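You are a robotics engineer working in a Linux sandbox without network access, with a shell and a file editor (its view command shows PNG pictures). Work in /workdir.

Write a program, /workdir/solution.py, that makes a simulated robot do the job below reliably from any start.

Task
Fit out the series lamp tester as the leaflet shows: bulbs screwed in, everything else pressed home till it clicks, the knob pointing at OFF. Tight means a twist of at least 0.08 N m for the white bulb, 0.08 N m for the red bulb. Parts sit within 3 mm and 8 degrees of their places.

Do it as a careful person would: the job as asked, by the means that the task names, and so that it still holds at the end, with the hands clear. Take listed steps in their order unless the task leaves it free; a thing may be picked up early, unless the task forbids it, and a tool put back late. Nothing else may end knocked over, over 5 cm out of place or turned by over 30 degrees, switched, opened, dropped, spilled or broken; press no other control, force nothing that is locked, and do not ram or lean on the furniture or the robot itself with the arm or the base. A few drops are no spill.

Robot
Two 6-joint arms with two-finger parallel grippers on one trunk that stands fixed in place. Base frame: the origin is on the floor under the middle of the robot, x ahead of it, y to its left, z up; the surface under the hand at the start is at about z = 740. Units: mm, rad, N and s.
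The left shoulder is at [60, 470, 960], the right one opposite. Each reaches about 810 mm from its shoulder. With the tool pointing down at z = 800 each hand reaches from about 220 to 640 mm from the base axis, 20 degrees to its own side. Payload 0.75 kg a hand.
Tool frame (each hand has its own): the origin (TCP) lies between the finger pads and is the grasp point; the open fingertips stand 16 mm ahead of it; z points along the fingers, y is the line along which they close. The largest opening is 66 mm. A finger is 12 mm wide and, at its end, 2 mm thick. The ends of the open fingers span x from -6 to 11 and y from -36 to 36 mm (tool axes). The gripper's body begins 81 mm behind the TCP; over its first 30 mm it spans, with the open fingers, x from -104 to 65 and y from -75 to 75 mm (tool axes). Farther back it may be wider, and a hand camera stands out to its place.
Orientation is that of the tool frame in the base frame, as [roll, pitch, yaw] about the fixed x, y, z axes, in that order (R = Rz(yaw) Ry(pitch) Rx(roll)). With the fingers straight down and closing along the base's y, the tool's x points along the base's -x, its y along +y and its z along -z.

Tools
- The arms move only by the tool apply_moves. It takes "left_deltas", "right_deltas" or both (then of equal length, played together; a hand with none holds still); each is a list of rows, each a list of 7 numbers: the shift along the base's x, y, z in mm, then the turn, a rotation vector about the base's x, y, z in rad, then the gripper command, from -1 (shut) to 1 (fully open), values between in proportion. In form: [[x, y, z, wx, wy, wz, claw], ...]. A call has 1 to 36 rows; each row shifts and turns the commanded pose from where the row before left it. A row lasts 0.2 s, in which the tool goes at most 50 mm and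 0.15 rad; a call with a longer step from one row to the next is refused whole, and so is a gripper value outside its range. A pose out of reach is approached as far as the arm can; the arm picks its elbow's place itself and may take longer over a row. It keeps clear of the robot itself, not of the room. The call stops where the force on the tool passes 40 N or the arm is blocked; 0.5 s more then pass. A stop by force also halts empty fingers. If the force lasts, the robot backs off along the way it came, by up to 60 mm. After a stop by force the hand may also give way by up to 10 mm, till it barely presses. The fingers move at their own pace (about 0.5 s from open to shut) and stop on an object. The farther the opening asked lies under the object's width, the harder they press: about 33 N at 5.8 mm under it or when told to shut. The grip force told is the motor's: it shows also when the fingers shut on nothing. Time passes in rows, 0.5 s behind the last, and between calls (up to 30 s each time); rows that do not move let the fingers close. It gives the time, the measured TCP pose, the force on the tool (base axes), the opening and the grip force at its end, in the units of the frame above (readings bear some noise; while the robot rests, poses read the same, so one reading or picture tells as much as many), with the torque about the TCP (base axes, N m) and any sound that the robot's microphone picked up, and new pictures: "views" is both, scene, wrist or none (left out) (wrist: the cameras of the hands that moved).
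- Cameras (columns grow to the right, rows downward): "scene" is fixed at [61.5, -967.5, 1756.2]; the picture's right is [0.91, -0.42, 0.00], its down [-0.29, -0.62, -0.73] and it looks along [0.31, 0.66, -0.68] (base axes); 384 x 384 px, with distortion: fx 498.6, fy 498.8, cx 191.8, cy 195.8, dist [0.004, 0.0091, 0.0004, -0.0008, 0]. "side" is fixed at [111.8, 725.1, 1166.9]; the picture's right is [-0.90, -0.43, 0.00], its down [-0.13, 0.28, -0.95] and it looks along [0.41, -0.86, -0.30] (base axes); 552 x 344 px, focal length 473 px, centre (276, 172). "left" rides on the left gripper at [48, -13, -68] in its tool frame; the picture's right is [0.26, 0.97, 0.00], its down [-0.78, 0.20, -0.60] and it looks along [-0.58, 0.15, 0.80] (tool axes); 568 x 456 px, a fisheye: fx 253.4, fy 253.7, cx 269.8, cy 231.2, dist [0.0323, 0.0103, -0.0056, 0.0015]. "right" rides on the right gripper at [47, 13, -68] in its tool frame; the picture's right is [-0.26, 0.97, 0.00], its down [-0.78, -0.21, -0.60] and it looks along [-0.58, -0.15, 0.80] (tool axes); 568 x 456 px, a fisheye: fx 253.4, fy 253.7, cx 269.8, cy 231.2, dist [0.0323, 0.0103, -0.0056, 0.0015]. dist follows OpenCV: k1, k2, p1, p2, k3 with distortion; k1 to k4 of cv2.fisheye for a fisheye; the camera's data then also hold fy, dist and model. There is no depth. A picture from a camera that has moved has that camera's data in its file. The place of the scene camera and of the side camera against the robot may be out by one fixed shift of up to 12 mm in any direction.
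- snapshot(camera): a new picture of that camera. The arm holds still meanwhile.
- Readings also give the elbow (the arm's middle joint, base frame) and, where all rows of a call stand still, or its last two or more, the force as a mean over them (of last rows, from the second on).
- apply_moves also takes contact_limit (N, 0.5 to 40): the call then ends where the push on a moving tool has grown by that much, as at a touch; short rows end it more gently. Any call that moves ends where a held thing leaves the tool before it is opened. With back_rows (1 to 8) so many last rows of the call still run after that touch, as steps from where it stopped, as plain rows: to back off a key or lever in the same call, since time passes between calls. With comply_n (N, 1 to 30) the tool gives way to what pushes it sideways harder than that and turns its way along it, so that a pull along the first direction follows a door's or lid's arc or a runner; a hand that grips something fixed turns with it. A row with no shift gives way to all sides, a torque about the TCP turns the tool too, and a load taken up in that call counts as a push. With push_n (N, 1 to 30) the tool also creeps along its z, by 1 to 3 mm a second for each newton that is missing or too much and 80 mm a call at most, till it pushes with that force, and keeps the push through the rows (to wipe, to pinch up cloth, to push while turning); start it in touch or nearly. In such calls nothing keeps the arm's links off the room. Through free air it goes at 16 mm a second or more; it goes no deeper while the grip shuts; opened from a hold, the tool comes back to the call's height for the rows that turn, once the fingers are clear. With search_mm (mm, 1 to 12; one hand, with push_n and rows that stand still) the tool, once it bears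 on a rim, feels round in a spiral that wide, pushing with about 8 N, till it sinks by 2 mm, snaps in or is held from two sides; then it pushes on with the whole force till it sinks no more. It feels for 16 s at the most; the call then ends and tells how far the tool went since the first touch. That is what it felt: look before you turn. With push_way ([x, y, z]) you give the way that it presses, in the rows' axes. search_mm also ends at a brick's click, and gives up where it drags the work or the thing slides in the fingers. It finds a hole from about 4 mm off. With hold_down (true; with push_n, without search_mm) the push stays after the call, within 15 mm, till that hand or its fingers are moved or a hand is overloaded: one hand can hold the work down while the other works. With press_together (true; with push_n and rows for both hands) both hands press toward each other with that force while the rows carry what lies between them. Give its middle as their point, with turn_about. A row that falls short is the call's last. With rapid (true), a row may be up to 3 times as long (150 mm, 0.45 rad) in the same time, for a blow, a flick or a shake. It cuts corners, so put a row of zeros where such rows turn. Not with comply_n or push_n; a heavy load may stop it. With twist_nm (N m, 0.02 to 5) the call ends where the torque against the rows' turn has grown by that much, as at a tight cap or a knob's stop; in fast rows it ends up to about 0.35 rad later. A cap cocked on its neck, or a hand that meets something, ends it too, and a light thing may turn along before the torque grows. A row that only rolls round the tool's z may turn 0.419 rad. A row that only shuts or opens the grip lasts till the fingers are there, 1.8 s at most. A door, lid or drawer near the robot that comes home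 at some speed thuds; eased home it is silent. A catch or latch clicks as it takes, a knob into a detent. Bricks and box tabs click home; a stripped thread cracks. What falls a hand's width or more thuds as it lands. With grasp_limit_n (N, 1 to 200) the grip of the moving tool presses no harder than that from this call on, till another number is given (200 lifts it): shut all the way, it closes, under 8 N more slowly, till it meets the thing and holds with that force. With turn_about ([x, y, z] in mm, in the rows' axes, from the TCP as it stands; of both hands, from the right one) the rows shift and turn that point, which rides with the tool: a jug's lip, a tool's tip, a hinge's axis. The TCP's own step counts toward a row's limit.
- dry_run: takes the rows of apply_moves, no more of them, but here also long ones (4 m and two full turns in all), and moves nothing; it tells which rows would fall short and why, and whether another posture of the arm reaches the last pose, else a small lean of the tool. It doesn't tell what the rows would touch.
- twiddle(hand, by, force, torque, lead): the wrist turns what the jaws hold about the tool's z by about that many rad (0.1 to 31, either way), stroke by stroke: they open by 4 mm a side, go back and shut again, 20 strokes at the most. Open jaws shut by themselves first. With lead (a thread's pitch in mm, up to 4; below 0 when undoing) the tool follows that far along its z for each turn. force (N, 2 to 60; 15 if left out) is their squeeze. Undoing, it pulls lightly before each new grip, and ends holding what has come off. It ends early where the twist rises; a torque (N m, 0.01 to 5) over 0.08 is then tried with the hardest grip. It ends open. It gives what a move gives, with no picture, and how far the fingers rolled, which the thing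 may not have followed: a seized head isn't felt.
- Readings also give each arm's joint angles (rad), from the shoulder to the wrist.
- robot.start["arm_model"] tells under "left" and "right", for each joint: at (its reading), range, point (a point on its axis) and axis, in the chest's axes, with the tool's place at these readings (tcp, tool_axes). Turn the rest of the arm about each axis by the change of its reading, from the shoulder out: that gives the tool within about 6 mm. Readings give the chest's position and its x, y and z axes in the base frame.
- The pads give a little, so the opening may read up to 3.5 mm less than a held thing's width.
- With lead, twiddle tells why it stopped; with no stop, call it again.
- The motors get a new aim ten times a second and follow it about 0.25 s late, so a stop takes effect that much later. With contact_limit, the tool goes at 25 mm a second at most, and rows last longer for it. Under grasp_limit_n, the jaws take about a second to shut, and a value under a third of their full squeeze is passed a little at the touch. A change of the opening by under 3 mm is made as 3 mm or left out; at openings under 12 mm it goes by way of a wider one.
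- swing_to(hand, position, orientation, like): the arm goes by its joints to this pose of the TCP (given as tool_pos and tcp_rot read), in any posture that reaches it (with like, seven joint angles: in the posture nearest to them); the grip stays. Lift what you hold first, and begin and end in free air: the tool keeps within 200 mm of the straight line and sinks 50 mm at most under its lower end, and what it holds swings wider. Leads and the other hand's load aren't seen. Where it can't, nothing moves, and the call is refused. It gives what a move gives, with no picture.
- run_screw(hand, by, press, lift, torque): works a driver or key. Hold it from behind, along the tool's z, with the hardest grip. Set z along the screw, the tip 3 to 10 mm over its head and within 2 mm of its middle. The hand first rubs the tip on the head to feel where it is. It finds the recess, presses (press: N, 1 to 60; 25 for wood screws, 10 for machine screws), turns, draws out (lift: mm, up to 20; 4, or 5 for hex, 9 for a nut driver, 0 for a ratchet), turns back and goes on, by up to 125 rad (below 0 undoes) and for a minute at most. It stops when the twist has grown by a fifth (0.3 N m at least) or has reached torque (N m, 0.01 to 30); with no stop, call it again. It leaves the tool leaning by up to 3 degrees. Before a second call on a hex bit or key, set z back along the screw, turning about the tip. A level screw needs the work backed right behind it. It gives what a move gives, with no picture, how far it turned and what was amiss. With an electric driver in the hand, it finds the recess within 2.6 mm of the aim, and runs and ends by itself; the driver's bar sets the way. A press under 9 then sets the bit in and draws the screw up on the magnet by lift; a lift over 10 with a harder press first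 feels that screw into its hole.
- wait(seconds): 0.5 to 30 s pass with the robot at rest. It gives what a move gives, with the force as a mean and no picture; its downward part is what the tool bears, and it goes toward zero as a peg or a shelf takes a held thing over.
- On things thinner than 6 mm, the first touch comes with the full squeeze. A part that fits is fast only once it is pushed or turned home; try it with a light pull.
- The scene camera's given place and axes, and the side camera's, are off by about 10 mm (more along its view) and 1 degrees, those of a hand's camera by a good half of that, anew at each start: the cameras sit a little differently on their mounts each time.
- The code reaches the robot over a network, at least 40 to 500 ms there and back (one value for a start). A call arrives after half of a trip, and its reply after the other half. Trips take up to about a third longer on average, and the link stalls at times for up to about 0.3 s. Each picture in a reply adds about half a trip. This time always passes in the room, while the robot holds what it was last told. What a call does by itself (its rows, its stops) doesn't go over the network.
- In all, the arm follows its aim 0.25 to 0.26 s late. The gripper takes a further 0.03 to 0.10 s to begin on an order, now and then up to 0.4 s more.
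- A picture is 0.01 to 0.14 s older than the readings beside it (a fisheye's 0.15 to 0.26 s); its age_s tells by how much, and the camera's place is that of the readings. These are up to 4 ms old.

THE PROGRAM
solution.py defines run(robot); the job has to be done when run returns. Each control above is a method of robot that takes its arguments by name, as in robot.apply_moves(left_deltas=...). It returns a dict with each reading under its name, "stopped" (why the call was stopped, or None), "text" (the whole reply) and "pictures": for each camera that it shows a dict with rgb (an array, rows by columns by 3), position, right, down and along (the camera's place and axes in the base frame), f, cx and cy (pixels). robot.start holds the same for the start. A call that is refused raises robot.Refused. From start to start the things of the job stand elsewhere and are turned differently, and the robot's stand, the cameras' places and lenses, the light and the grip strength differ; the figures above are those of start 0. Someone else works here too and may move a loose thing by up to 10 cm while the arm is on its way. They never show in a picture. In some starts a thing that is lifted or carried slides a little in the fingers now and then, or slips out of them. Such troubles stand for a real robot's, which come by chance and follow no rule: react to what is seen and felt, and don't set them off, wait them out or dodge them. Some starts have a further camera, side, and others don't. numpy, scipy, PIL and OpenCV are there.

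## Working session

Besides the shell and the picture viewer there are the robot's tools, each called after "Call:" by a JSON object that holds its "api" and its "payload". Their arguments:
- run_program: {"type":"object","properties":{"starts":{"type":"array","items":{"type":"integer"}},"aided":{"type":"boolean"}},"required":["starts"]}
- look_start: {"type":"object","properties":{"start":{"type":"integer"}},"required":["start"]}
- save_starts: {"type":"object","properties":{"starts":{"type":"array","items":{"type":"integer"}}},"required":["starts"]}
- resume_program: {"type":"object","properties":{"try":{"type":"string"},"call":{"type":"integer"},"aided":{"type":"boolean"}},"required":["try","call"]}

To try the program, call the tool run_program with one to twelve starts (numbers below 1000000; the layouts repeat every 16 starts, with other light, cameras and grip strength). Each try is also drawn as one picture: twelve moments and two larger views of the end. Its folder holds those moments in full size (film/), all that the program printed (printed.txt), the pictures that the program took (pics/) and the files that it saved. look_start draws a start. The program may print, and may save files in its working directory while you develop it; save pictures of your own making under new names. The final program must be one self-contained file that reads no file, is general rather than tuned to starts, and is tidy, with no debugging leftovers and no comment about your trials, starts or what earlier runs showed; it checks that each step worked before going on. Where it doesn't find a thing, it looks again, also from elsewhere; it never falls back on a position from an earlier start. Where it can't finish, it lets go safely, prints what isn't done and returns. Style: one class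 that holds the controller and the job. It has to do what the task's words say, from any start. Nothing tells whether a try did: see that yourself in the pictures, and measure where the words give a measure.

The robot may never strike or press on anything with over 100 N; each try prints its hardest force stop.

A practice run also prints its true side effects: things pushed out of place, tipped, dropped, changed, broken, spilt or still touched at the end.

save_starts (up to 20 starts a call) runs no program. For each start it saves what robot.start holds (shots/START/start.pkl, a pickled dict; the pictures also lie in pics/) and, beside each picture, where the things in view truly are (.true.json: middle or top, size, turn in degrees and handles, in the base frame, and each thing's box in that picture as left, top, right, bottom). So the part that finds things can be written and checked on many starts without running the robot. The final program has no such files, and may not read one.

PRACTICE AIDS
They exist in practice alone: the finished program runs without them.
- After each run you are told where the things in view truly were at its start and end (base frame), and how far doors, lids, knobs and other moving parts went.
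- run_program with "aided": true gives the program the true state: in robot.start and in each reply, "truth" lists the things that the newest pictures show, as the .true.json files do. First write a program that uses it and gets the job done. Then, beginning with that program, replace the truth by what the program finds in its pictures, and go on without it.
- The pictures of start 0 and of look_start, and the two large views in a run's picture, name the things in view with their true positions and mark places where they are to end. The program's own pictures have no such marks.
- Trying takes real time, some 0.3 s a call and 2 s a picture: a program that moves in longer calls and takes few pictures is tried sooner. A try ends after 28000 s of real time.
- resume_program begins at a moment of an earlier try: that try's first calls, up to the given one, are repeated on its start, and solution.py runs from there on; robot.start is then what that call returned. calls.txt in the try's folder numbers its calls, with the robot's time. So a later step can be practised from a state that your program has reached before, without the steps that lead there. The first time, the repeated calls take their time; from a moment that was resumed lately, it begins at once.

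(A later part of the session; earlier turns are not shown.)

```bash
cd /workdir && sed -n 1010,1500p solution.py
```

```text
        order = np.argsort(-scores.max(1))
        return best[order, 0, 0], scores.max(1)[order]


def unrest(kind, poses, space):
    """How unlikely these poses are for a part at rest: sunk into something, afloat or askew."""
    gap = space.clearance(poses, kind.dots[::2, :3])
    x, y, z = np.abs(poses[:, 2, :3]).T
    level = np.maximum(z, np.hypot(x, y) if kind.round else np.maximum(x, y))
    return 0.04 * np.maximum(-gap - 1.5, 0) + 0.02 * np.clip(gap - 2.5, 0, 5) + 0.15 * np.arccos(np.minimum(level, 1))


def fine_pose(views, solid, T, others, reaches=(6, 4, 3), prior=weights(5, 0.2), slack=1.0):
    """Lay a thing's outline on the edges in the views; also gives the share of it that was found."""
    guess = T
    for reach in reaches:
        edges = [view.edges([(solid, T)] + others, reach, 2.0 + reach / 6, slack) for view in views]
        x, _, found = align(edges, T[:3, 3], prior, difference(guess, T), np.geomspace(reach / 2.5, max(reach / 8, 0.6), 6))
        T = nudged(T, x)
    return T, found


def pixels_about(view, middle, reach):
    """The pixels in sight of a square grid that faces the camera."""
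    a, b = combinations(*[np.linspace(-reach, reach, 50)] * 2)
    uv = view.project(middle + np.c_[a, b, 0 * a] @ frame(middle - view.eye, EX).T)
    return uv[view.sees(uv)]


def resemblance(views, kind, poses, others, on_table=True):
    """For each pose: how well the part, drawn there, accounts for the pixels that it would cover, from -1 to 1."""
    total, area = np.zeros((2, len(poses)))
    for view in views:
        uv = pixels_about(view, poses[0, :3, 3], kind.size)
        tone = view.tones(view.colours(uv))
        behind, _, _, paint = view.cast(others, uv)
        ground = backdrop(tone, paint) + 0.1
        for k, T in enumerate(poses):
            depth, _, _, paint = view.cast([(kind.solid, T)], uv)
            on = (depth < behind + 3) & (paint >= 0)
            own = density(tone[on], paint[on])
            total[k] += ((own - ground[on]) / (own + ground[on]) if on_table else 2 * likeness(tone[on], paint[on], 2.0) - 1).sum()
            area[k] += on.sum()
    return total / (area.mean() + 20)


def marking(view, kind, poses, others):
    """For each pose: how plainly the part's mark shows where it then would (1 and more is plain; below 0 it is missing)."""
    mark, middles = kind.mark, apply(poses, kind.mark.points.mean(0))
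    uv = view.project(apply(poses, np.r_[mark.points, mark.beside]))
    seen = view.sees(uv).all(1) & (view.cast(others, view.project(middles))[0] > np.linalg.norm(middles - view.eye, axis=1) - 3)
    facing = (poses[:, :3, :3] @ kind.telling * unit(view.eye - middles)).sum(1)
    on, beside = np.split(view.tones(view.colours(uv))[..., :3] @ mark.mix, [len(mark.points)], 1)
    value = np.median(on, 1) - (np.median(beside, 1) if beside.size else 0)
    return seen * np.maximum(facing - 0.15, 0) * (value - mark.least) / mark.plain


def prongs(view, kind, poses, others):
    """The same for the part's pins or blades: by their paint and, except on the lettered plate, by standing out to both sides."""
    prong, axes = kind.solid.pieces[1], poses[:, :3, :3]
    heights = np.linspace(kind.foot + 1.5, prong.centre[2] + 3, 5)
    P = apply(poses, np.array([[*piece.centre[:2], z] for piece in kind.solid.pieces[1:] for z in heights]))
    across = unit(np.cross(axes[:, None, :, 2], P - view.eye))
    half = (across @ axes @ (prong.skin(4.0) - prong.centre).T).max(-1, keepdims=True)
    steps = np.concatenate([half + 2.3, -half - 2.3, half * np.linspace(-0.8, 0.8, 5)], -1)
    uv, middles = view.project(P[..., None, :] + steps[..., None] * across[..., None, :]), view.project(P)
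    _, thing, piece, _ = np.stack([view.cast([(kind.solid, T)] + others, line) for T, line in zip(poses, middles)], 1)
    behind = view.cast(others, middles.reshape(-1, 2))[3].reshape(thing.shape)
    beside, on = np.split(view.tones(view.colours(uv)), [2], -2)
    contrast = np.linalg.norm((on[..., None, :3] - beside[..., None, :, :3]) * [1.5, 1.5, 1], axis=-1).min(-1).max(-1)
    own, ground = density(on, prong.paint) + 0.1, density(on, kind.paint) + backdrop(on, behind[..., None])
    plainness = (behind != CREAM) * np.clip((contrast - 0.27) / 0.16, -1, 1) + 0.3 * (half * (own - ground) / (own + ground)).mean(-1)
    return (plainness * (view.sees(uv).all(-1) & (thing == 0) & (piece > 0))).mean(1)


def twin_scores(views, kind, T, others):
    """For each twin of a pose: how plainly the views show the part lying that way round."""
    return sum((marking if kind.mark else prongs)(view, kind, T @ kind.twins, others) for view in views)


def true_twin(views, kind, T, others):
    """The pose turned the way round that the part lies."""
    if len(kind.twins) == 1:
        return T
    scores = twin_scores(views, kind, T, others)
    return T @ kind.twins[scores.argmax()] if scores.max() > scores[0] + 0.3 else T


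def aimed(views, kind, T):
    """The pose of a knob, turned to the run of its pointer's bright line in the views that face it."""
    along, across = np.meshgrid(np.arange(4, 13.1), np.arange(-4, 4.1, 0.25), indexing="ij")
    slopes, trusts = [0.0], [1.0]
    for view in views if kind.turnable else ():
        uv = view.project(apply(T, np.stack([along, across, 0 * along + kind.top], -1)))
        if view.sees(uv).all() and unit(view.eye - T[:3, 3]) @ T[:3, 2] > 0.4:
            light = view.colours(uv).sum(-1)
            bright = np.maximum(light - (light.max(1) + light.min(1))[:, None] / 2, 0) + 1e-6
            line, (scatter,), *_ = np.polyfit(along[:, 0], (bright * across).sum(1) / bright.sum(1), 1, full=True)
            slopes.append(line[0])
            trusts.append(1 / (0.1 + scatter) ** 2)
    return T @ pose(rot_z(np.average(slopes, weights=trusts)))


def telling_ways(views, kind, T, others):
    """While the views leave in doubt which way round a part lies: the ways from which that would show."""
    if len(kind.twins) == 1:
        return []
    scores = twin_scores(views, kind, T, others)
    rival = np.where(np.trace(kind.twins, axis1=1, axis2=2) < 3.8, scores, -np.inf).argmax()
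    ways = (T @ kind.twins[[0, rival]])[:, :3, :3] @ kind.telling
    return [way for way in ways if scores[0] - scores[rival] < 1 and way[2] > -0.7]


def shows_prongs(views, kind, T, others):
    """Whether a part shows its pins or blades, if it has any and they are in the open."""
    sunk = any(np.linalg.norm(T[:3, 3] - place[:3, 3]) < 12 for place in kind.holders + kind.sockets)
    return kind.round or sunk or floor_height(*T[:2, 3]) == PLATE or twin_scores(views, kind, T, others)[0] > 0.4


def size_up(clues, kind, spot, others, space, guesses=(), shakes=0):
    """The pose of a part of this kind near a spot, and how sure it is that there is one.

    The best poses are shaken up to so many times, to see whether they settle in a better place."""
    clues = witnesses(clues, spot, 4)
    if len(clues) < 2:
        return None, 0.0
    views, random = [clue.view for clue in clues], np.random.default_rng(2)

    def settled(T, reaches, loose=True):
        T, _ = fine_pose(views, kind.solid, T, others, reaches, weights(5, 0.4))
        T, found = fine_pose(views, kind.solid, true_twin(views, kind, T, others), others, (4, 3))
        like = (resemblance(views, kind, T[None], others) - loose * unrest(kind, T[None], space))[0]
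        small = max(sample(clue.of(kind.paint), clue.view.project(apply(T, kind.dots[:, :3] / 2)) / 2).max() for clue in clues)
        return T, 2 * found ** 2 * np.sqrt(max(like, 0) * max(small, floor_height(*T[:2, 3]) == PLATE))

    poses, scores = Silhouettes(clues, kind, spot).search(spot, space)
    tries = [settled(T, (5,)) for T in [*poses[scores > max(0.05, scores[0] - 0.15)][:4], *guesses]]
    tries += [settled(T, (5,), False) for T in kind.holders + kind.sockets if np.linalg.norm(T[:2, 3] - spot[:2]) < 20]
    if not tries:
        return None, 0.0
    for k in range(shakes):
        tries.sort(key=score_of, reverse=True)
        if not 0 < tries[0][1] < 0.7:
            break
        T = tries[k % 4 // 2 % len(tries)][0] @ random.choice(kind.twins)
        T = nudged(T, np.r_[0, 0, 0, random.normal(size=3) * 5 / kind.size])
        tries.append(settled(pose(rot_z(1.2 * k) @ kind.rests[0], tries[0][0][:3, 3]) if k % 2 else T, (8, 5)))
    T, sure = max(tries, key=score_of)
    return true_twin(views, kind, T, others), sure


def find_parts(clues, wanted, area, others, space):
    """The parts of the `wanted` kinds (a list, with repeats) that the views surely show in an area, and the doubtful ones."""
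    parts, doubtful, wanted = [], [], list(wanted)
    for paint in (GREEN, BLUE, YELLOW, RED, ORANGE, CHINA, BAKELITE):
        sightings = []
        for kind in {kind.name: kind for kind in wanted if kind.paint == paint}.values():
            for rank, spot in enumerate(spots(clues, kind, area, 6 + 2 * wanted.count(kind))):
                T, sure = size_up(clues, kind, spot, others, space)
                sightings.append((Part(kind, at(*spot) if T is None else T), sure + 0.05 / (2 + rank)))
        for part, sure in sorted(sightings, key=score_of, reverse=True):
            if part.kind not in wanted or any(part.overlaps(other) for other in parts):
                continue
            if sure < 0.2:
                doubtful.append((part, sure))
                continue
            wanted.remove(part.kind)
            parts.append(part)
            for clue in clues:
                clue.explain(part)
    return parts, [part for part, _ in sorted(doubtful, key=score_of, reverse=True)]


def held_pose(view, kind, tool, holds, others, doubt):
    """The pose of a part between the jaws: near one of the likely `holds`, unless it shows clearly better where it may have slid."""
    axes = np.kron(np.eye(2), tool[:3, :3])

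    def settled(T, reaches, doubt):
        prior = axes @ weights(np.array([1, 0.5, 1]) * doubt, np.array([0.015, 0.04, 0.015]) * doubt) @ axes.T
        T, found = fine_pose([view], kind.solid, T, others, reaches, prior, 2.0)
        return T, found * (1 + resemblance([view], kind, T[None], others, False)[0]) / 2

    found = [settled(tool @ hold, reaches, doubt) for hold in holds for reaches in ((8, 4, 3), (20, 10, 5, 3))]
    found = [(T, 1.2 * score + 0.06 - 0.01 * min(k, 3)) for k, (T, score) in enumerate(found)]
    x, z, tilt = combinations(*[np.arange(-10, 10.1, 1.25)] * 2, (-0.05, 0, 0.05))
    slides = np.c_[x, 0 * x, z, 0 * x, tilt, 0 * x] @ axes.T
    for tilt in np.arange(-4, 5) * 0.15:
        T = tool @ turned_about(holds[0], PADS, tilt * EY)
        edges = view.edges([(kind.solid, T)] + others, 32, 6.0, 2.0)
        votes = agreement(edges.offset, edges.score, slides @ edges.jacobian(T[:3, 3]).T, 3.5)[0].sum(1)
        T, score = settled(nudged(T, slides[(votes * (1 - 0.01 * np.hypot(x, z))).argmax()]), (5, 3), 1.5)
        slip = difference(T, tool @ holds[0])
        unseen = abs(slip[:3] @ unit(T[:3, 3] - view.eye))
        found.append((T, (score > 0.2) * score / (1 + 0.01 * np.linalg.norm(slip[:3]) + 0.03 * unseen + 0.25 * np.linalg.norm(slip[3:]))))
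    poses, scores = map(np.array, zip(*found))
    return poses[(scores + 0.5 * resemblance([view], kind, poses, others)).argmax()]


# ---------------------------------------------------------------- what is in the way

class Space:
    """The distance to the nearest thing, up to FAR, on a grid over the table."""

    CELL, FAR, CORNER, SHAPE = 2.0, 24.0, np.array([-340.0, -560.0, 0.0]), np.array([320, 560, 82])

    def __init__(self, grid=None):
        heights = np.minimum(np.arange(self.SHAPE[2]) * self.CELL, self.FAR)
        self.grid = np.broadcast_to((4 * heights).astype(np.int8), self.SHAPE).copy() if grid is None else grid.copy()

    @classmethod
    def patches(cls, solid, T):
        """The distances round each piece of a thing, with their places in the grid."""
        patches = []
        for piece in solid.pieces:
            skin = apply(T, piece.skin(max(piece.reach / 3, 2.0)))
            low, high = (np.clip((corner - cls.CORNER) / cls.CELL, 0, cls.SHAPE).astype(int)
                         for corner in (skin.min(0) - cls.FAR, skin.max(0) + cls.FAR + 2 * cls.CELL))
            values = np.zeros(high - low, np.int8)
            cells = (np.indices((1, *values.shape[1:])).reshape(3, -1).T + low) * cls.CELL + cls.CORNER
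            for i, layer in enumerate(values):
                distance = piece.distance(apply(inv(T), cells + i * cls.CELL * EX))
                layer.flat = np.round(4 * distance.clip(-cls.FAR, cls.FAR))
            patches.append((tuple(map(slice, low, high)), values))
        return patches

    def add(self, patches):
        for place, values in patches:
            np.minimum(self.grid[place], values, out=self.grid[place])
        return self

    def distance(self, P):
        cells = (P - self.CORNER.astype(P.dtype)) / P.dtype.type(self.CELL)
        x, y = (np.clip(cells[..., k] + 0.5, 0, self.SHAPE[k] - 1).astype(np.int32) for k in (0, 1))
        z = np.clip(cells[..., 2], 0, self.SHAPE[2] - 1.001)
        index, share = (x * self.SHAPE[1] + y) * self.SHAPE[2] + z.astype(np.int32), z % 1
        return np.minimum((self.grid.take(index) * (1 - share) + self.grid.take(index + 1) * share) / 4, P[..., 2])

    def clearance(self, poses, points, needs=0.0):
        """For each pose: by how much the points clear everything, beyond what each needs."""
        chunks = np.array_split(poses.astype(np.float32), len(poses) * len(points) // 100000 + 1)
        return np.concatenate([(self.distance(apply(T, points.astype(np.float32))) - needs).min(1) for T in chunks])


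class Heaps:
    """Whatever else stands or lies on the table. Views from above leave its height open, so there are two coarse
    grids of distances: to all that it may fill, and to a mound on its footprint."""

    CELL, CORNER, SHAPE = 7.0, np.array([-280.0, -644.0, 3.5]), np.array([100, 185, 44])
    X, Y = np.indices(SHAPE[:2]) * CELL + CORNER[:2, None, None]
    LEVELS = CORNER[2] + np.arange(SHAPE[2]) * CELL

    def __init__(self, heights, slopes=(3.5, 1.3)):
        inward = self.CELL * ndimage.distance_transform_edt(heights > 0)
        self.most, self.least = (self.field(self.LEVELS < np.minimum(heights, 5 + slope * inward)[..., None]) for slope in slopes)

    @classmethod
    def unseen(cls):
        """A cautious guess, for the time before the table has been looked over."""
        behind, beside = np.clip(1.5 * (cls.X - 110), 0, 280), np.clip(2 * (np.abs(cls.Y) - 340), 0, 150)
        return cls(np.maximum(behind, beside) + 50 * (cls.X > -270), (9, 9))

    @classmethod
    def carved(cls, clues):
        """All that no view shows the bare table or the bench behind."""
        standing, heights = floor_height(cls.X, cls.Y) < PLATE, np.zeros_like(cls.X)
        for z in cls.LEVELS[cls.LEVELS > BOARD_TOP]:
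            P = np.c_[cls.X[standing], cls.Y[standing], np.full(standing.sum(), z)]
            plain, other = np.zeros((2, len(P)))
            for clue in clues if len(P) else []:
                uv = clue.view.project(P) / 2
                shown = sample(clue.plain, uv) * (clue.shows(P, 12) & (sample(np.uint8(clue.blind), uv) == 0))
                plain, other = plain + (shown > 0.5), other + (shown < -0.5)
            standing[standing] = (other > 2.5 * plain) | (plain == 0) & (heights[standing] > 0)
            heights[standing] = z + 1
        return cls(ndimage.grey_closing(ndimage.grey_opening(heights, 3), 7))

    def field(self, filled):
        filled[-1, -1, 0] = True
        outside, inside = (np.float32(ndimage.distance_transform_edt(cells)) for cells in (~filled, filled))
        return self.CELL * np.where(filled, 0.5 - inside, outside - 0.5)

    def clearance(self, poses, points):
        """For each pose: the points' least distances from the heaps at their largest and at their smallest."""
        found = []
        for T in np.array_split(np.float32(poses), len(poses) * len(points) // 100000 + 1):
            cells = ((apply(T, np.float32(points)) - self.CORNER) / self.CELL + 0.5).astype(int)
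            cells = np.ravel_multi_index(np.moveaxis(cells, -1, 0), self.SHAPE, mode="clip")
            found.append([grid.ravel()[cells].min(1) for grid in (self.most, self.least)])
        return np.concatenate(found, 1)

    def distance(self, P):
        return self.clearance(pose(p=P.reshape(-1, 3)), np.zeros((1, 3)))[0].reshape(P.shape[:-1])


# ---------------------------------------------------------------- the arms

class Arm:
    """What is known of one arm: where its tool truly is, in the bench's frame, for given readings.

    The state is filtered from sightings of the bench: the base's pose, the joints' zeros, the tool's seat, the joints' scales."""

    SPREAD = np.r_[15, 15, 10, 0.01, 0.01, 0.03, [0.03] * 6, 0.7, 0.7, 1.0, [0.005] * 3, [0.003] * 6]
    REST = np.array([0, 0.4, 1.2, 0, 1.0, 0])

    def __init__(self, name, start):
        self.name, self.side = name, 1 if name == "left" else -1
        self.chain = Chain(start["arm_model"][name], np.array(start["chest position"]))
        picture = start["pictures"][name]
        self.lens, self.gain, self.casts = Lens(picture), np.ones(3), []
        self.mount = self.given_mount = inv(read_pose(start, name)) @ camera_pose(picture)
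        self.aim, self.way, self.opening = read_pose(start, name), np.zeros(6), 66.0
        self.body, self.masks = body_points(self.side), {}
        self.load, self.hold, self.rival_holds, self.width, self.origin = None, None, [], 0.0, None
        self.anchor(at(-500, 0, -TABLE_HEIGHT))

    def anchor(self, base):
        """Begin afresh from a rough pose of the robot's base in the bench's frame."""
        self.rough, self.state, self.doubt, self.last = base, np.zeros(24), np.diag(self.SPREAD ** 2), self.REST

    def loosen(self):
        self.doubt = self.doubt + np.diag(np.r_[1, 1, 0, 0, 0, 0.006 ** 2, np.zeros(18)])

    def frames(self, state):
        return moved(self.rough, np.zeros(3), state[:6]), nudged(np.eye(4), state[12:18])

    def true_posture(self, reading, state=None):
        state = self.state if state is None else state
        return reading + state[6:12] + state[18:] * (reading - self.REST)

    def read_posture(self, q):
        return self.REST + (q - self.REST - self.state[6:12]) / (1 + self.state[18:])

    def tool(self, q, state=None):
        base, seat = self.frames(self.state if state is None else state)
        return base @ self.chain.forward(q) @ seat

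    def posture(self, T):
        base, seat = self.frames(self.state)
        return self.chain.inverse(inv(base) @ T @ inv(seat))

    def margin(self, q):
        return self.chain.margin(self.read_posture(q))

    def camera(self, reading, state):
        """The camera's pose at these joint readings, and its slopes by the state."""
        poses = [self.tool(self.true_posture(reading, s), s) @ self.mount for s in state + np.r_[np.zeros((1, 24)), 1e-5 * np.eye(24)]]
        return poses[0], np.stack([difference(T, poses[0]) for T in poses[1:]], 1) * 1e5

    def expect(self, reading):
        """Where the camera should be, and the covariance of that."""
        travel = np.abs(reading - self.last).sum()
        self.doubt = self.doubt + np.diag(np.r_[[0.002] * 2, np.zeros(4), [2e-7 * travel] * 6, np.zeros(12)])
        self.last = reading
        T, J = self.camera(reading, self.state)
        return T, J @ self.doubt @ J.T

    def learn(self, reading, camera, information):
        noise = 4 * np.linalg.inv(information + weights(50, 0.3)) + np.linalg.inv(weights(0.2, 0.001))
        state = self.state
        for _ in range(3):
            T, J = self.camera(reading, state)
            K = self.doubt @ J.T @ np.linalg.inv(J @ self.doubt @ J.T + noise)
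            state = self.state + K @ (difference(camera, T) + J @ (state - self.state))
        self.state, self.doubt = state, self.doubt - K @ J @ self.doubt
        self.doubt = (self.doubt + self.doubt.T) / 2

    def fingers(self, gap):
        if round(gap) not in self.masks:
            self.masks[round(gap)] = finger_mask(self.lens, self.mount, round(gap))
        return self.masks[round(gap)]


def read_pose(reply, name):
    return pose(Rotation.from_euler("xyz", reply[name + "_tcp_rot"]).as_matrix(), reply[name + "_tool_pos"])


def camera_pose(picture):
    R = np.c_[picture["right"], picture["down"], picture["along"]]
    return pose(Rotation.from_matrix(R).as_matrix(), picture["position"])


# ---------------------------------------------------------------- planning grips

ROOM_TO_TAKE, ROOM_TO_LEAVE = 13.0, 8.0
ANYHOW = 6.0


class Grips:
    """The ways to hold a kind of part: the tool's poses in the part's frame, the widths held and the drawbacks.

    The jaws may come askew to flat or straight sides, which turn to them as they shut: `skews` are such poses of the tool."""

    def __init__(self, kind):
        poses, widths, drawbacks = [], [], []
        for axis, points in kind.pinches:
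            line = np.arange(0, 40, 0.1)
            width = round(2 * line[(kind.solid.distance(points[0] + line[:, None] * axis) > 0).argmax()])
            pitch, flip, depth, k = combinations(around(48 if len(points) > 8 else 24), (-1, 1), (12, 7), np.arange(len(points)))
            R = frame(axis, EZ) @ rot_z(pitch) @ rot_x(flip * np.pi / 2)
            T = pose(R, points[k] - TIP[0] * R[..., 0] - depth[:, None] * R[..., 2])
            skin = apply(inv(T), kind.skin)
            play = np.min([finger_distance(skin, min(width + room, 66)) for room in (3, ROOM_TO_TAKE)], (0, 2))
            free = play > -1.5
            drawback = (0.015 * depth + 0.012 * np.hypot(*points[k, :2].T) + 0.002 * np.abs(points[k, 2])
                        + 0.3 * (width > 50) + 0.3 * abs(axis[2]) + 0.4 * np.maximum(1 - play, 0))
            poses.append(T[free])
            widths.append(np.full(free.sum(), width))
            drawbacks.append(drawback[free])
        self.poses, self.widths, self.drawbacks = map(np.concatenate, (poses, widths, drawbacks))
        tilt, yaw = combinations((0, -0.25, 0.25), (0, -0.33, 0.33)) if not kind.thread else np.zeros((2, 1))
        self.skews, self.skew_costs = at(*PADS) @ pose(rot_x(tilt) @ rot_z(yaw)) @ at(*-PADS), 2 * np.hypot(1.3 * tilt, yaw)

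    def shun(self, grip):
        """Make a grip that has failed, and those like it, dearer."""
        self.drawbacks = self.drawbacks + 0.6 * (np.einsum("nij,ij->n", self.poses[:, :3, :3], self.poses[grip, :3, :3]) > 2.9)


def way_up(tool):
    """The steepest way for the open hand to leave what lies between its fingers."""
    return unit(EZ - tool[..., :3, 1] * tool[..., 2:3, 1])


def hand_points(arm, width, room, thin=1):
    """Points on a hand that closes on, or opens from, this width, and the clearance that each of them needs."""
    points = np.r_[finger_points(min(width + room, 66)), finger_points(width)[:160:2], arm.body][::thin]
    return points, np.interp(-points[:, 2], [-12, 10, 80], [0.3, 1.5, 6.0])


def hardship(arm, tools, width, room, space, heaps, thin=1, slack=0.0):
    """For each pose of the tool: how awkward it is to bring the hand there from above; infinite where it can't be.

    With slack, the fingers may graze things by so many mm, at a price."""
    cost = np.full(len(tools), np.inf)
    points, needs = hand_points(arm, width, room, thin)
    few = points[(points @ np.random.default_rng(0).normal(size=(3, 60))).argmax(0)]
    ok = np.flatnonzero((np.float32(tools[:, 2]) @ np.float32(np.c_[few, np.ones(len(few))].T)).min(1) > -slack)
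    margin = arm.margin(arm.posture(tools[ok])) + 0.02 * slack
    ok, margin = ok[margin > 0], margin[margin > 0]
    margin = np.minimum(margin, arm.margin(arm.posture(shifted(tools[ok], 45 * EZ))) + 0.08 + 0.02 * slack)
    tips, up = points[points[:, 2] > TIP[2] - 4], way_up(tools[ok])
    clear = np.min([space.clearance(tools[ok], points, needs)] + [space.clearance(shifted(tools[ok], h * up), tips) for h in (12, 24, 36)], 0)
    most, least = heaps.clearance(tools[ok], points[::2])
    cost[ok] = (2.0 * np.maximum(0.2 + 0.02 * slack - margin, 0) + 0.12 * np.maximum(3 - clear, 0) + 0.6 * np.maximum(-clear, 0)
                + 0.012 * np.clip(10 - most, 0, 40) + 0.06 * np.maximum(4 - least, 0)
                + 0.15 * (1 + tools[ok, 2, 2]) + 0.8 * np.abs(tools[ok, 2, 1]))
    cost[ok[(clear < -slack) | (margin < 0) | (least < -25)]] = np.inf
    return cost


def site_costs(arms, kind, grips, sites, room, space, heaps, thin=1, slack=0.0, skew=np.eye(4)):
    """By site, arm and grip: the least hardship over the part's like turns, and the turn that gives it."""
    costs = np.full((len(sites), len(arms), len(grips.poses), len(kind.spins)), np.inf, np.float32)
    for width in np.unique(grips.widths):
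        chosen = grips.widths == width
        held = kind.spins @ (grips.poses[chosen, None] @ skew)
        for k in range(0, len(sites), 12):
            tools = sites[k:k + 12, None, None] @ held
            level = np.abs(tools[..., 2, 1]) < (0.75 if thin == 1 else 0.1)
            for a, arm in enumerate(arms):
                cost = np.full(level.shape, np.inf)
                cost[level] = hardship(arm, tools[level], width, room, space, heaps, thin, slack)
                costs[k:k + 12, a, chosen] = cost
    return costs.min(-1), costs.argmin(-1)


def first_move(start, spare, goal, drawbacks, aside=False):
    """The cheapest way from the start to the goal over spare sites (at least one, if `aside`), given costs by (site,) arm and grip.

    Gives the arm and the grip of its first move, and the costs of the whole way by where that move ends:
    at a spare site, at the goal or, failing those, with the part put down anyhow."""
    ends, values = np.r_[spare, goal[None], np.zeros_like(goal)[None]], np.r_[np.full(len(spare), ANYHOW), 0, ANYHOW]
    for _ in range(3):
        onward = (ends + values[:, None, None]).min(0) + drawbacks + 1.0
        values[:-2] = np.minimum((spare + onward).min((1, 2)), ANYHOW)
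    values[-2] = np.inf if aside else 0
    totals = ends + values[:, None, None] + start + drawbacks + 1.0
    _, arm, grip = np.unravel_index(totals.argmin(), totals.shape)
    return arm, grip, totals[:, arm, grip]


class Plan(NamedTuple):
    """The next move of a part: the cost of its whole way, the grip's number, the tool's pose in the part's frame
    once the jaws are shut and its skew before, and the sites to which the part may go, the best first."""

    cost: float
    arm: Arm
    grip: int
    held: np.ndarray
    skew: np.ndarray
    sites: list
```

```bash
cd /workdir && sed -n 1500,1950p solution.py
```

```text
# ---------------------------------------------------------------- the controller and the job

TABLE_HEIGHT = 740.0
STIFFNESS = np.array([67.0, 236.0, 242.0, 90.0, 94.0, 40.0])
PLATFORM = Solid([Box(115, 0, TABLE_HEIGHT, 835, 200, 1400, BLACK)])
MOST_TURN = 0.135
EFFORT = np.array([1.0, 1.0, 1.0, 0.5, 0.5, 0.4])


class Trouble(Exception):
    """A step did not work out."""


def pointing(azimuth, lean, roll=0.0):
    """The tool's axes when it leans from straight down toward an azimuth; with no roll its camera hangs below."""
    return rot_z(azimuth) @ rot_y(np.pi - lean) @ rot_z(roll)


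class Job:
    def __init__(self, robot):
        self.robot, self.now = robot, robot.start
        self.left, self.right = self.arms = [Arm(name, robot.start) for name in ("left", "right")]
        self.fixtures, self.landmarks = [(tester(), np.eye(4)), (job_board(), np.eye(4))], 2
        self.bench, self.kinds = Solid([piece for solid, _ in self.fixtures for piece in solid.pieces]), kinds()
        self.fixed = self.space = Space()
        self.heaps = Heaps(np.zeros_like(Heaps.X))
        self.grips = {name: Grips(kind) for name, kind in self.kinds.items()}
        self.parts, self.active, self.clicked, self.surveys = [], None, False, 0

    # ------------------------------------------------------------ moving

    def reading(self, arm):
        return arm.chain.inverse(read_pose(self.now, arm.name))

    def posture(self, arm):
        return arm.true_posture(self.reading(arm))

    def tool(self, arm):
        return arm.tool(self.posture(arm))

    def gap(self, arm):
        return self.now[arm.name + "_finger_gap"]

    def send(self, arm, aims, still=0, **options):
        """Take the arm's aim through these poses of the base frame; tells why the call stopped, if it did."""
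        steps = []
        for T in aims:
            step = difference(T, arm.aim)
            n = int(max(np.linalg.norm(step[:3]) / 48, np.linalg.norm(step[3:]) / 0.145)) + 1
            steps += [step / n] * n
            arm.aim = T
        rows = [[*map(float, step), arm.opening / 33 - 1] for step in steps + [np.zeros(6)] * still]
        for k in range(0, len(rows), 36):
            try:
                self.now = self.robot.apply_moves(**{arm.name + "_deltas": rows[k:k + 36]}, **options)
            except self.robot.Refused as refusal:
                arm.aim = read_pose(self.now, arm.name)
                raise Trouble(f"a move was refused ({refusal})") from refusal
            self.clicked |= "snap" in str(self.now.get("heard", ""))
            if self.now["stopped"]:
                arm.aim, arm.way = read_pose(self.now, arm.name), np.zeros(6)
                break
        if arm.load and self.gap(arm) < arm.width / 2:
            part, arm.load = arm.load, None
            x, y = apply(self.tool(arm), arm.hold[:3, 3])[:2]
            part.put(at(x, y, floor_height(x, y) - part.kind.foot))
            raise Trouble("it slipped out of the fingers")
        return self.now["stopped"]

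    def brace(self, arm):
        """Reckon the aim from where the arm has come to rest in free air."""
        q = self.reading(arm)
        arm.aim = arm.chain.forward(q + arm.chain.lag(q, arm.way))
        return q

    def follow(self, arm, postures, **options):
        """Go through true postures in free air, leading each joint by what its friction and sag hold it back."""
        if arm.margin(postures[-1]) < -0.12:
            raise Trouble("out of reach")
        last, aims = self.brace(arm), []
        for q in arm.read_posture(np.array(postures)):
            moving = np.abs(q - last) > 0.0012
            arm.way, last = np.where(moving, np.sign(q - last), arm.way), np.where(moving, q, last)
            aims.append(arm.chain.forward(last + arm.chain.lag(last, arm.way)))
        return self.send(arm, aims, **options)

    def bear(self, arm, tools, point, forces, extra=None, **options):
        """Go through poses of the tool, with the soft joints aimed so far on that a point of it presses straight down."""
        aims = []
        for k, (tool, force) in enumerate(zip(tools, forces)):
            q = arm.posture(tool)
            levers = (apply(tool, point) - apply(arm.tool(q + 1e-4 * np.eye(6)), point))[:, 2] * 10
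            arm.way = np.array([0, np.sign(force), 0, 0, 0, 0])
            q = arm.read_posture(q) + (0 if extra is None else extra[k])
            aims.append(arm.chain.forward(q + arm.chain.lag(q, arm.way) + force * levers / STIFFNESS))
        return self.send(arm, aims, **options)

    def route(self, arm, goal):
        """Postures from here to the goal, raised at the shoulder as far as it takes to stay clear; None where that doesn't help."""
        start, points, best = self.posture(arm), self.outline(arm), (-10, None)
        for lift in (0.0, 0.06, 0.12, 0.2, 0.3, 0.45, 0.6):
            up = np.array([0, -lift, 0, 0, 0, 0])
            corners = [start, start + up, goal + up, goal] if lift else [start, goal]
            path = np.concatenate([self.stride(arm, a, b) for a, b in zip(corners, corners[1:])])
            fine = np.linspace(np.r_[[start], path[:-1]], path, 4, axis=1).reshape(-1, 6)
            clear = self.clearance(arm.tool(fine), points)
            away = np.minimum(*(np.abs(fine - end) @ EFFORT for end in (start, goal)))
            spare = (clear - np.minimum(min(clear[0], clear[-1]) - 2 + 60 * away, 20)).min()
            if spare >= 0:
                return path
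            best = max(best, (spare, path), key=lambda entry: entry[0])
        return best[1]

    @staticmethod
    def stride(arm, a, b):
        T = arm.chain.forward(np.linspace(a, b, 9))
        steps = np.array([difference(B, A) for A, B in zip(T, T[1:])])
        n = 8 * max(np.linalg.norm(steps[:, :3], axis=1).max() / 38, np.linalg.norm(steps[:, 3:], axis=1).max() / 0.13)
        return np.linspace(a, b, int(max(n, np.abs(b - a).max() / 0.2)) + 2)[1:]

    def outline(self, arm):
        """Points on the hand and on what it holds."""
        load = apply(arm.hold, arm.load.kind.skin[::3]) if arm.load else np.zeros((0, 3))
        return np.r_[finger_points(self.gap(arm) if arm.load else arm.opening)[::2], arm.body, load]

    def clearance(self, tools, points):
        return np.minimum(self.space.clearance(tools, points), [0.8, 0.2] @ self.heaps.clearance(tools, points[::2]))

    def refresh(self, *without):
        """Bring the map of what is in the way up to date."""
        self.space = Space(self.fixed.grid)
        for part in self.parts:
            if part not in without:
                part.patches = part.patches or Space.patches(*part.thing)
                self.space.add(part.patches)

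    def slide(self, arm, goal, step=15.0, **options):
        """Take the tool along a straight line."""
        start = self.tool(arm)
        change = difference(goal, start)
        n = int(max(np.linalg.norm(change[:3]) / step, np.linalg.norm(change[3:]) / 0.1)) + 1
        return self.follow(arm, [arm.posture(nudged(start, change * (k + 1) / n)) for k in range(n)], **options)

    def miss(self, arm, goal, point):
        """How far a point of the tool is from where the goal has it, and the angle between the two poses."""
        tool = self.tool(arm)
        return apply(tool, point) - apply(goal, point), np.linalg.norm(difference(tool, goal)[3:])

    def settle(self, arm, goal, point, within, tries=4):
        """Correct the tool until a point of it is within so many mm (across, and in height) of its goal, or it bears on something."""
        for tried in range(tries + 1):
            off, angle = self.miss(arm, goal, point)
            bears = self.now["stopped"] or self.now[arm.name + "_contact_force"][2] > 10
            if bears and np.linalg.norm(off) > 5:
                self.back_off(arm)
                raise Trouble("the hand met something")
            if bears or tried == tries or np.hypot(*off[:2]) < within[0] and abs(off[2]) < within[1] and angle < 0.025:
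                return
            self.slide(arm, goal, still=2)

    def travel(self, arm, goal):
        if self.active is not arm and self.active is not None:
            self.park(self.active)
        self.active = arm
        path = self.route(arm, goal)
        if path is None:
            raise Trouble("there is no free way")
        if self.follow(arm, path, still=3):
            raise Trouble("the arm was stopped on its way: " + self.now["stopped"])

    def park(self, arm):
        self.active = arm
        self.travel(arm, np.array([0.0, -0.35, 1.55, 0.0, 1.5, 0.0]))
        self.active = None

    def open_to(self, arm, opening):
        arm.opening = float(np.clip(opening, 0, 66))
        self.send(arm, [], still=2)

    def squeeze(self, arm, force=200):
        arm.opening = 0.0
        self.send(arm, [], still=2 if force > 40 else 6, grasp_limit_n=force)

    # ------------------------------------------------------------ looking

    def picture(self, arm):
        """A new picture of the resting hand's camera, and the joint readings that go with it."""
        picture = self.robot.snapshot(camera=arm.name)["pictures"][arm.name]
        return picture["rgb"], arm.chain.inverse(camera_pose(picture) @ inv(arm.given_mount))

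    def scenery(self, without=None):
        return self.fixtures + [part.thing for part in self.parts if part is not without]

    def snap(self, arm):
        """Take a picture, place its camera by the bench and learn from that."""
        rgb, reading = self.picture(arm)
        camera, doubt = arm.expect(reading)
        view = View(rgb, arm.lens, camera, arm.fingers(self.gap(arm)), arm.gain)
        if arm.load:
            arm.load.put(camera @ inv(arm.mount) @ arm.hold)
        spread = np.sqrt(np.diag(doubt))
        information, view.found = locate_camera(view, self.scenery(), self.landmarks, 1.0 + spread[:3].max(), 0.003 + spread[3:].max())
        if view.found > 0.15:
            arm.learn(reading, view.camera, information)
            arm.gain = white_balance(view, self.scenery(), arm.casts)
        view.camera = arm.camera(reading, arm.state)[0]
        return view

    def sight_tester(self, arm):
        """A picture from right over the tester; if enough of it is in sight, it has to be where it is thought to be."""
        view = self.snap(arm)
        if view.found < 0.15 and view.sees(view.project(self.fixtures[0][0].centres)).mean() > 0.2:
            raise Trouble("the tester is not where it was")
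        return view

    def allow_for_sliding(self):
        """The tester may have slid on its board, which is then no landmark any more."""
        self.landmarks = 1
        for arm in self.arms:
            arm.loosen()

    def viewpoints(self, arm, target, distance):
        """Postures from which the camera sees the target beside the fingers, and the camera's directions from it."""
        azimuth, lean, roll = combinations(around(12), np.radians([8, 22, 36, 50, 64]), around(12))
        R = pointing(azimuth, lean, roll)
        ways = -R @ unit([-0.33, 0.1 * arm.side, 1.0])
        T = pose(R, target + distance * ways - R @ arm.mount[:3, 3])
        q = arm.posture(T)
        ok = np.flatnonzero((arm.margin(q) > 0.1) & (ways[:, 2] > 0.45))
        ok = ok[self.clearance(T[ok], self.outline(arm)) > 20]
        sight = target + ways[ok, None] * np.arange(40, distance, 8.0)[:, None]
        free = self.space.distance(sight).min(1) > 6
        return q[ok[free]], ways[ok[free]], np.clip(-self.heaps.distance(sight[free]).min(1) / 20, 0, 1)

    def look(self, arm, target, distance, others=(), apart=0.7, telling=()):
        """A picture of the target, as far `apart` from the `others` and as near a `telling` way as is handy; None if there is none."""
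        arm.opening = 66.0
        q, ways, hidden = self.viewpoints(arm, target, distance)
        cost = 0.12 * np.abs(q - self.posture(arm)) @ EFFORT + 0.3 * (1 - ways[:, 2]) + hidden
        for view in others:
            cost += np.maximum(apart - np.arccos(np.clip(ways @ unit(view.eye - target), -1, 1)), 0)
        if telling:
            cost -= 1.5 * (ways @ np.transpose(telling)).max(1)
        for goal in q[np.argsort(cost)[:24:3]]:
            if self.route(arm, goal) is not None:
                self.travel(arm, goal)
                return self.snap(arm)
        return None

    def look_round(self, arm, target, distance, count, apart=0.7):
        views = []
        for _ in range(count):
            views += filter(None, [self.look(arm, np.array(target, float), distance, views, apart)])
        return views

    # ------------------------------------------------------------ getting to know the place

    def find_mount(self, arm):
        """Place the hand's camera by the fingers that it sees."""
        for lean, height in ((65, 390), (80, 430), (50, 390)):
            self.travel(arm, arm.chain.inverse(pose(pointing(0, np.radians(lean)), [540, 400 * arm.side, TABLE_HEIGHT + height])))
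            shots = []
            for opening in (12, 36, 66):
                self.open_to(arm, opening)
                shots.append((self.picture(arm)[0], self.gap(arm)))
            mount, found = locate_mount(arm.lens, arm.mount, shots)
            if found > 0.3:
                arm.mount, arm.masks = mount, {}
                return
        raise Trouble("the fingers were not made out")

    def find_bench(self, arm):
        """Find the tester from above and tie the arm to it."""
        for x, y in ((440, 80), (380, 30), (400, 220), (490, 140)):
            reach = pose(pointing(-0.5 * arm.side, 0.35, -0.5 * arm.side), [x, y * arm.side, TABLE_HEIGHT + 270])
            self.travel(arm, arm.chain.inverse(reach))
            rgb, reading = self.picture(arm)
            view = View(rgb, arm.lens, arm.chain.forward(reading) @ arm.mount, arm.fingers(self.gap(arm)), arm.gain)
            view.balance(BENCH_COLOUR / rgb[~view.hidden].mean(0))
            match, where = plan_view(view, self.bench, TABLE_HEIGHT)
            if match > 0.2:
                view.camera = inv(where) @ view.camera
                locate_camera(view, self.scenery(), self.landmarks, 15, 0.05)
                arm.gain = white_balance(view, self.scenery(), [])
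                information, found = locate_camera(view, self.scenery(), self.landmarks, 5, 0.02)
                if found > 0.25:
                    arm.anchor(inv(where))
                    arm.learn(reading, view.camera, information)
                    return
        raise Trouble("the tester was not found")

    def calibrate(self, arm):
        """Look at the tester with the wrist turned in many ways."""
        seen = [self.posture(arm)]
        for k in range(6):
            q = self.viewpoints(arm, np.array([-20, 40 * arm.side, PLATE]), (250, 210)[k % 2])[0]
            if len(q):
                novelty = np.linalg.norm((q[:, None] - np.array(seen)) * [3, 2, 2, 1, 1.5, 0.5], axis=-1).min(1)
                seen.append(q[(np.minimum(novelty, 1.0 + 0.2 * k) - 0.15 * np.abs(q - seen[-1]) @ EFFORT).argmax()])
                if self.route(arm, seen[-1]) is not None:
                    self.travel(arm, seen[-1])
                    self.snap(arm)

    def get_ready(self):
        """Tie both arms to the bench."""
        self.park(self.right)
        for arm in self.arms:
            self.space, self.heaps = Space(), Heaps(np.zeros_like(Heaps.X))
            self.find_mount(arm)
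            self.find_bench(arm)
            if arm is self.left:
                self.fixed.add(Space.patches(self.bench, np.eye(4)) + Space.patches(PLATFORM, arm.frames(arm.state)[0]))
            self.space, self.heaps = self.fixed, Heaps.unseen()
            self.calibrate(arm)
            if arm is self.left:
                self.park(arm)

    # ------------------------------------------------------------ finding the parts

    def nearer_arms(self, point):
        return sorted(self.arms, key=lambda arm: np.linalg.norm(apply(arm.frames(arm.state)[0], arm.chain.shoulder) - point))

    def clues(self, view, without=None):
        clues = Clues(view, self.bench)
        for part in self.parts:
            if part is not without:
                clues.explain(part)
        return clues

    def missing(self):
        known = [part.kind for part in self.parts]
        return [kind for kind in self.kinds.values() for _ in kind.sockets[known.count(kind):]]

    def take_in(self, clues, area):
        """Add the missing parts that the views surely show; gives the doubtful sightings."""
        parts, doubtful = find_parts(clues, self.missing(), area, self.scenery(), self.fixed)
        self.parts += parts
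        return doubtful

    def follow_up(self, doubtful):
        """Look closely at the likeliest doubtful sightings of parts that are still missing."""
        mirages = []
        for part in doubtful:
            if len(mirages) < 4 and part.kind in self.missing() and not any(part.overlaps(other) for other in self.parts + mirages):
                self.parts.append(part)
                if not self.inspect(part):
                    mirages.append(part)
        self.refresh()

    def survey(self):
        """Look over the whole table, each time from other places, for the loose parts and for what else is in the way."""
        views, stray = [], 45 * min(self.surveys, 1) * rot_z(2.4 * self.surveys) @ EX
        for arm in sorted(self.arms, key=lambda arm: arm is not self.active):
            for x, y, count in ((-20, 60, 1 + (self.surveys > 0)), (-185, 100, 2), (-130, 320, 2), (90, 300, 2)):
                views += self.look_round(arm, stray + (x, y * arm.side, 20), 290, count)
        self.surveys += 1
        self.parts = [part for part in self.parts if part.socket is not None or part.inspected and self.shown(part, views)]
        clues = [self.clues(view) for view in views]
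        doubtful = self.take_in(clues, ((-300, 260), (-520, 520)))
        self.heaps = Heaps.carved(clues)
        if self.missing():
            self.follow_up(doubtful)
            self.heaps = Heaps.carved([self.clues(view) for view in views])
        self.refresh()

    def shown(self, part, views, least=0.1):
        return resemblance(views, part.kind, part.pose[None], self.scenery(part))[0] > least

    def search(self, place):
        """Look about a place for the parts that are missing."""
        self.refresh()
        views = self.look_round(self.nearer_arms(place)[0], place, 290, 3)
        self.follow_up(self.take_in([self.clues(view) for view in views], [(middle - 150, middle + 150) for middle in place[:2]]))

    def inspect(self, part):
        """Look at a loose part from close by, and put right its pose and its kind; tells whether there is a part."""
        self.refresh()
        arm, others, least = self.nearer_arms(part.middle)[0], self.scenery(part), 0.1 / np.sqrt(self.surveys)
        rivals = [kind for kind in self.kinds.values() if kind.paint == part.kind.paint and self.open_sockets(kind)]
        views, clues, guesses, telling, last, found = [], [], [part.pose], [], np.inf, None
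        for count in range(1, 6):
            view = self.look(arm, part.middle, 170, views, 1.0, telling) or self.look(arm, part.middle, 240, views, 1.0, telling)
            if view is None:
                break
            views.append(view)
            clues.append(self.clues(view, part))
            sightings = [(kind, *size_up(clues, kind, part.middle, others, self.fixed, guesses, 16)) for kind in rivals]
            kind, T, sure = max(sightings, key=score_of)
            if T is not None:
                T = true_twin(views, kind, T, others)
                ends, guesses, telling = apply(T, np.outer((kind.foot, kind.top), EZ)), [part.pose, T], telling_ways(views, kind, T, others)
                steady = sure > (least if count > 3 else 0.2) and np.abs(ends - last).max() < 2.5
                if sure > 0.38 or steady and (self.surveys > 2 or shows_prongs(views, kind, T, others)):
                    found = kind, T
                    if not telling:
                        break
                last = ends
            if count > 3 and sure < least:
                break
        if found is None:
            self.parts.remove(part)
            return False
        part.kind, part.inspected = found[0], True
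        part.put(aimed(views, part.kind, true_twin(views, *found, others)))
        return True

    def open_sockets(self, kind):
        return [socket for socket in kind.sockets if not any(part.socket is socket for part in self.parts)]

    def choose(self, kind, socket):
        """The handiest loose part for a socket, freshly seen."""
        for _ in range(6):
            loose = [part for part in self.parts if part.kind is kind and part.socket is None]
            if not loose:
                self.survey()
                continue
            standing = [part for part in loose if np.linalg.norm(part.middle - socket[:3, 3]) < 20]
            part = (standing + loose)[0] if standing or len(loose) == 1 else min(loose, key=lambda part: self.plan(part, socket).cost)
            if not self.inspect(part):
                self.search(part.middle)
            elif part.kind is kind:
                return part
        raise Trouble("it was not found")

    # ------------------------------------------------------------ taking and leaving

    def spare_spots(self, part):
        """Places on the bare table in front of the board with room for a part."""
        others = np.array([other.middle for other in self.parts if other is not part] + [1e3 * EZ])
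        for side in (-220, -75, 75, 220):
            x, y = combinations(np.arange(-230, -160, 10), side + np.arange(-70, 71, 10))
            spots = np.c_[x, y, 0 * x]
            room = np.minimum(np.linalg.norm(spots[:, None] - others, axis=-1).min(1) - 25, self.heaps.distance(spots))
            best = (np.minimum(room, 90) - 0.25 * np.hypot(x + 190, (y - side) / 2)).argmax()
            if room[best] > part.kind.size + 10:
                yield spots[best]

    def spare_sites(self, part):
        """Poses in which a part could rest at those places."""
        kind = part.kind
        sites = [pose(rot_z(around(1 if len(kind.spins) > 2 and T[2, 2] > 0.9 else 12)), spot) @ T
                 for spot in self.spare_spots(part) for T in kind.stands]
        return np.concatenate(sites + [np.zeros((0, 4, 4))])

    def start_costs(self, part, askew):
        """By skew, arm and grip: the hardship of taking a part where it lies, and the like turn of it that goes with that."""
        grips = self.grips[part.kind.name]
        found = [site_costs(self.arms, part.kind, grips, part.pose[None], ROOM_TO_TAKE, self.space, self.heaps, slack=1.5, skew=skew)
                 for skew in grips.skews[:None if askew else 1]]
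```

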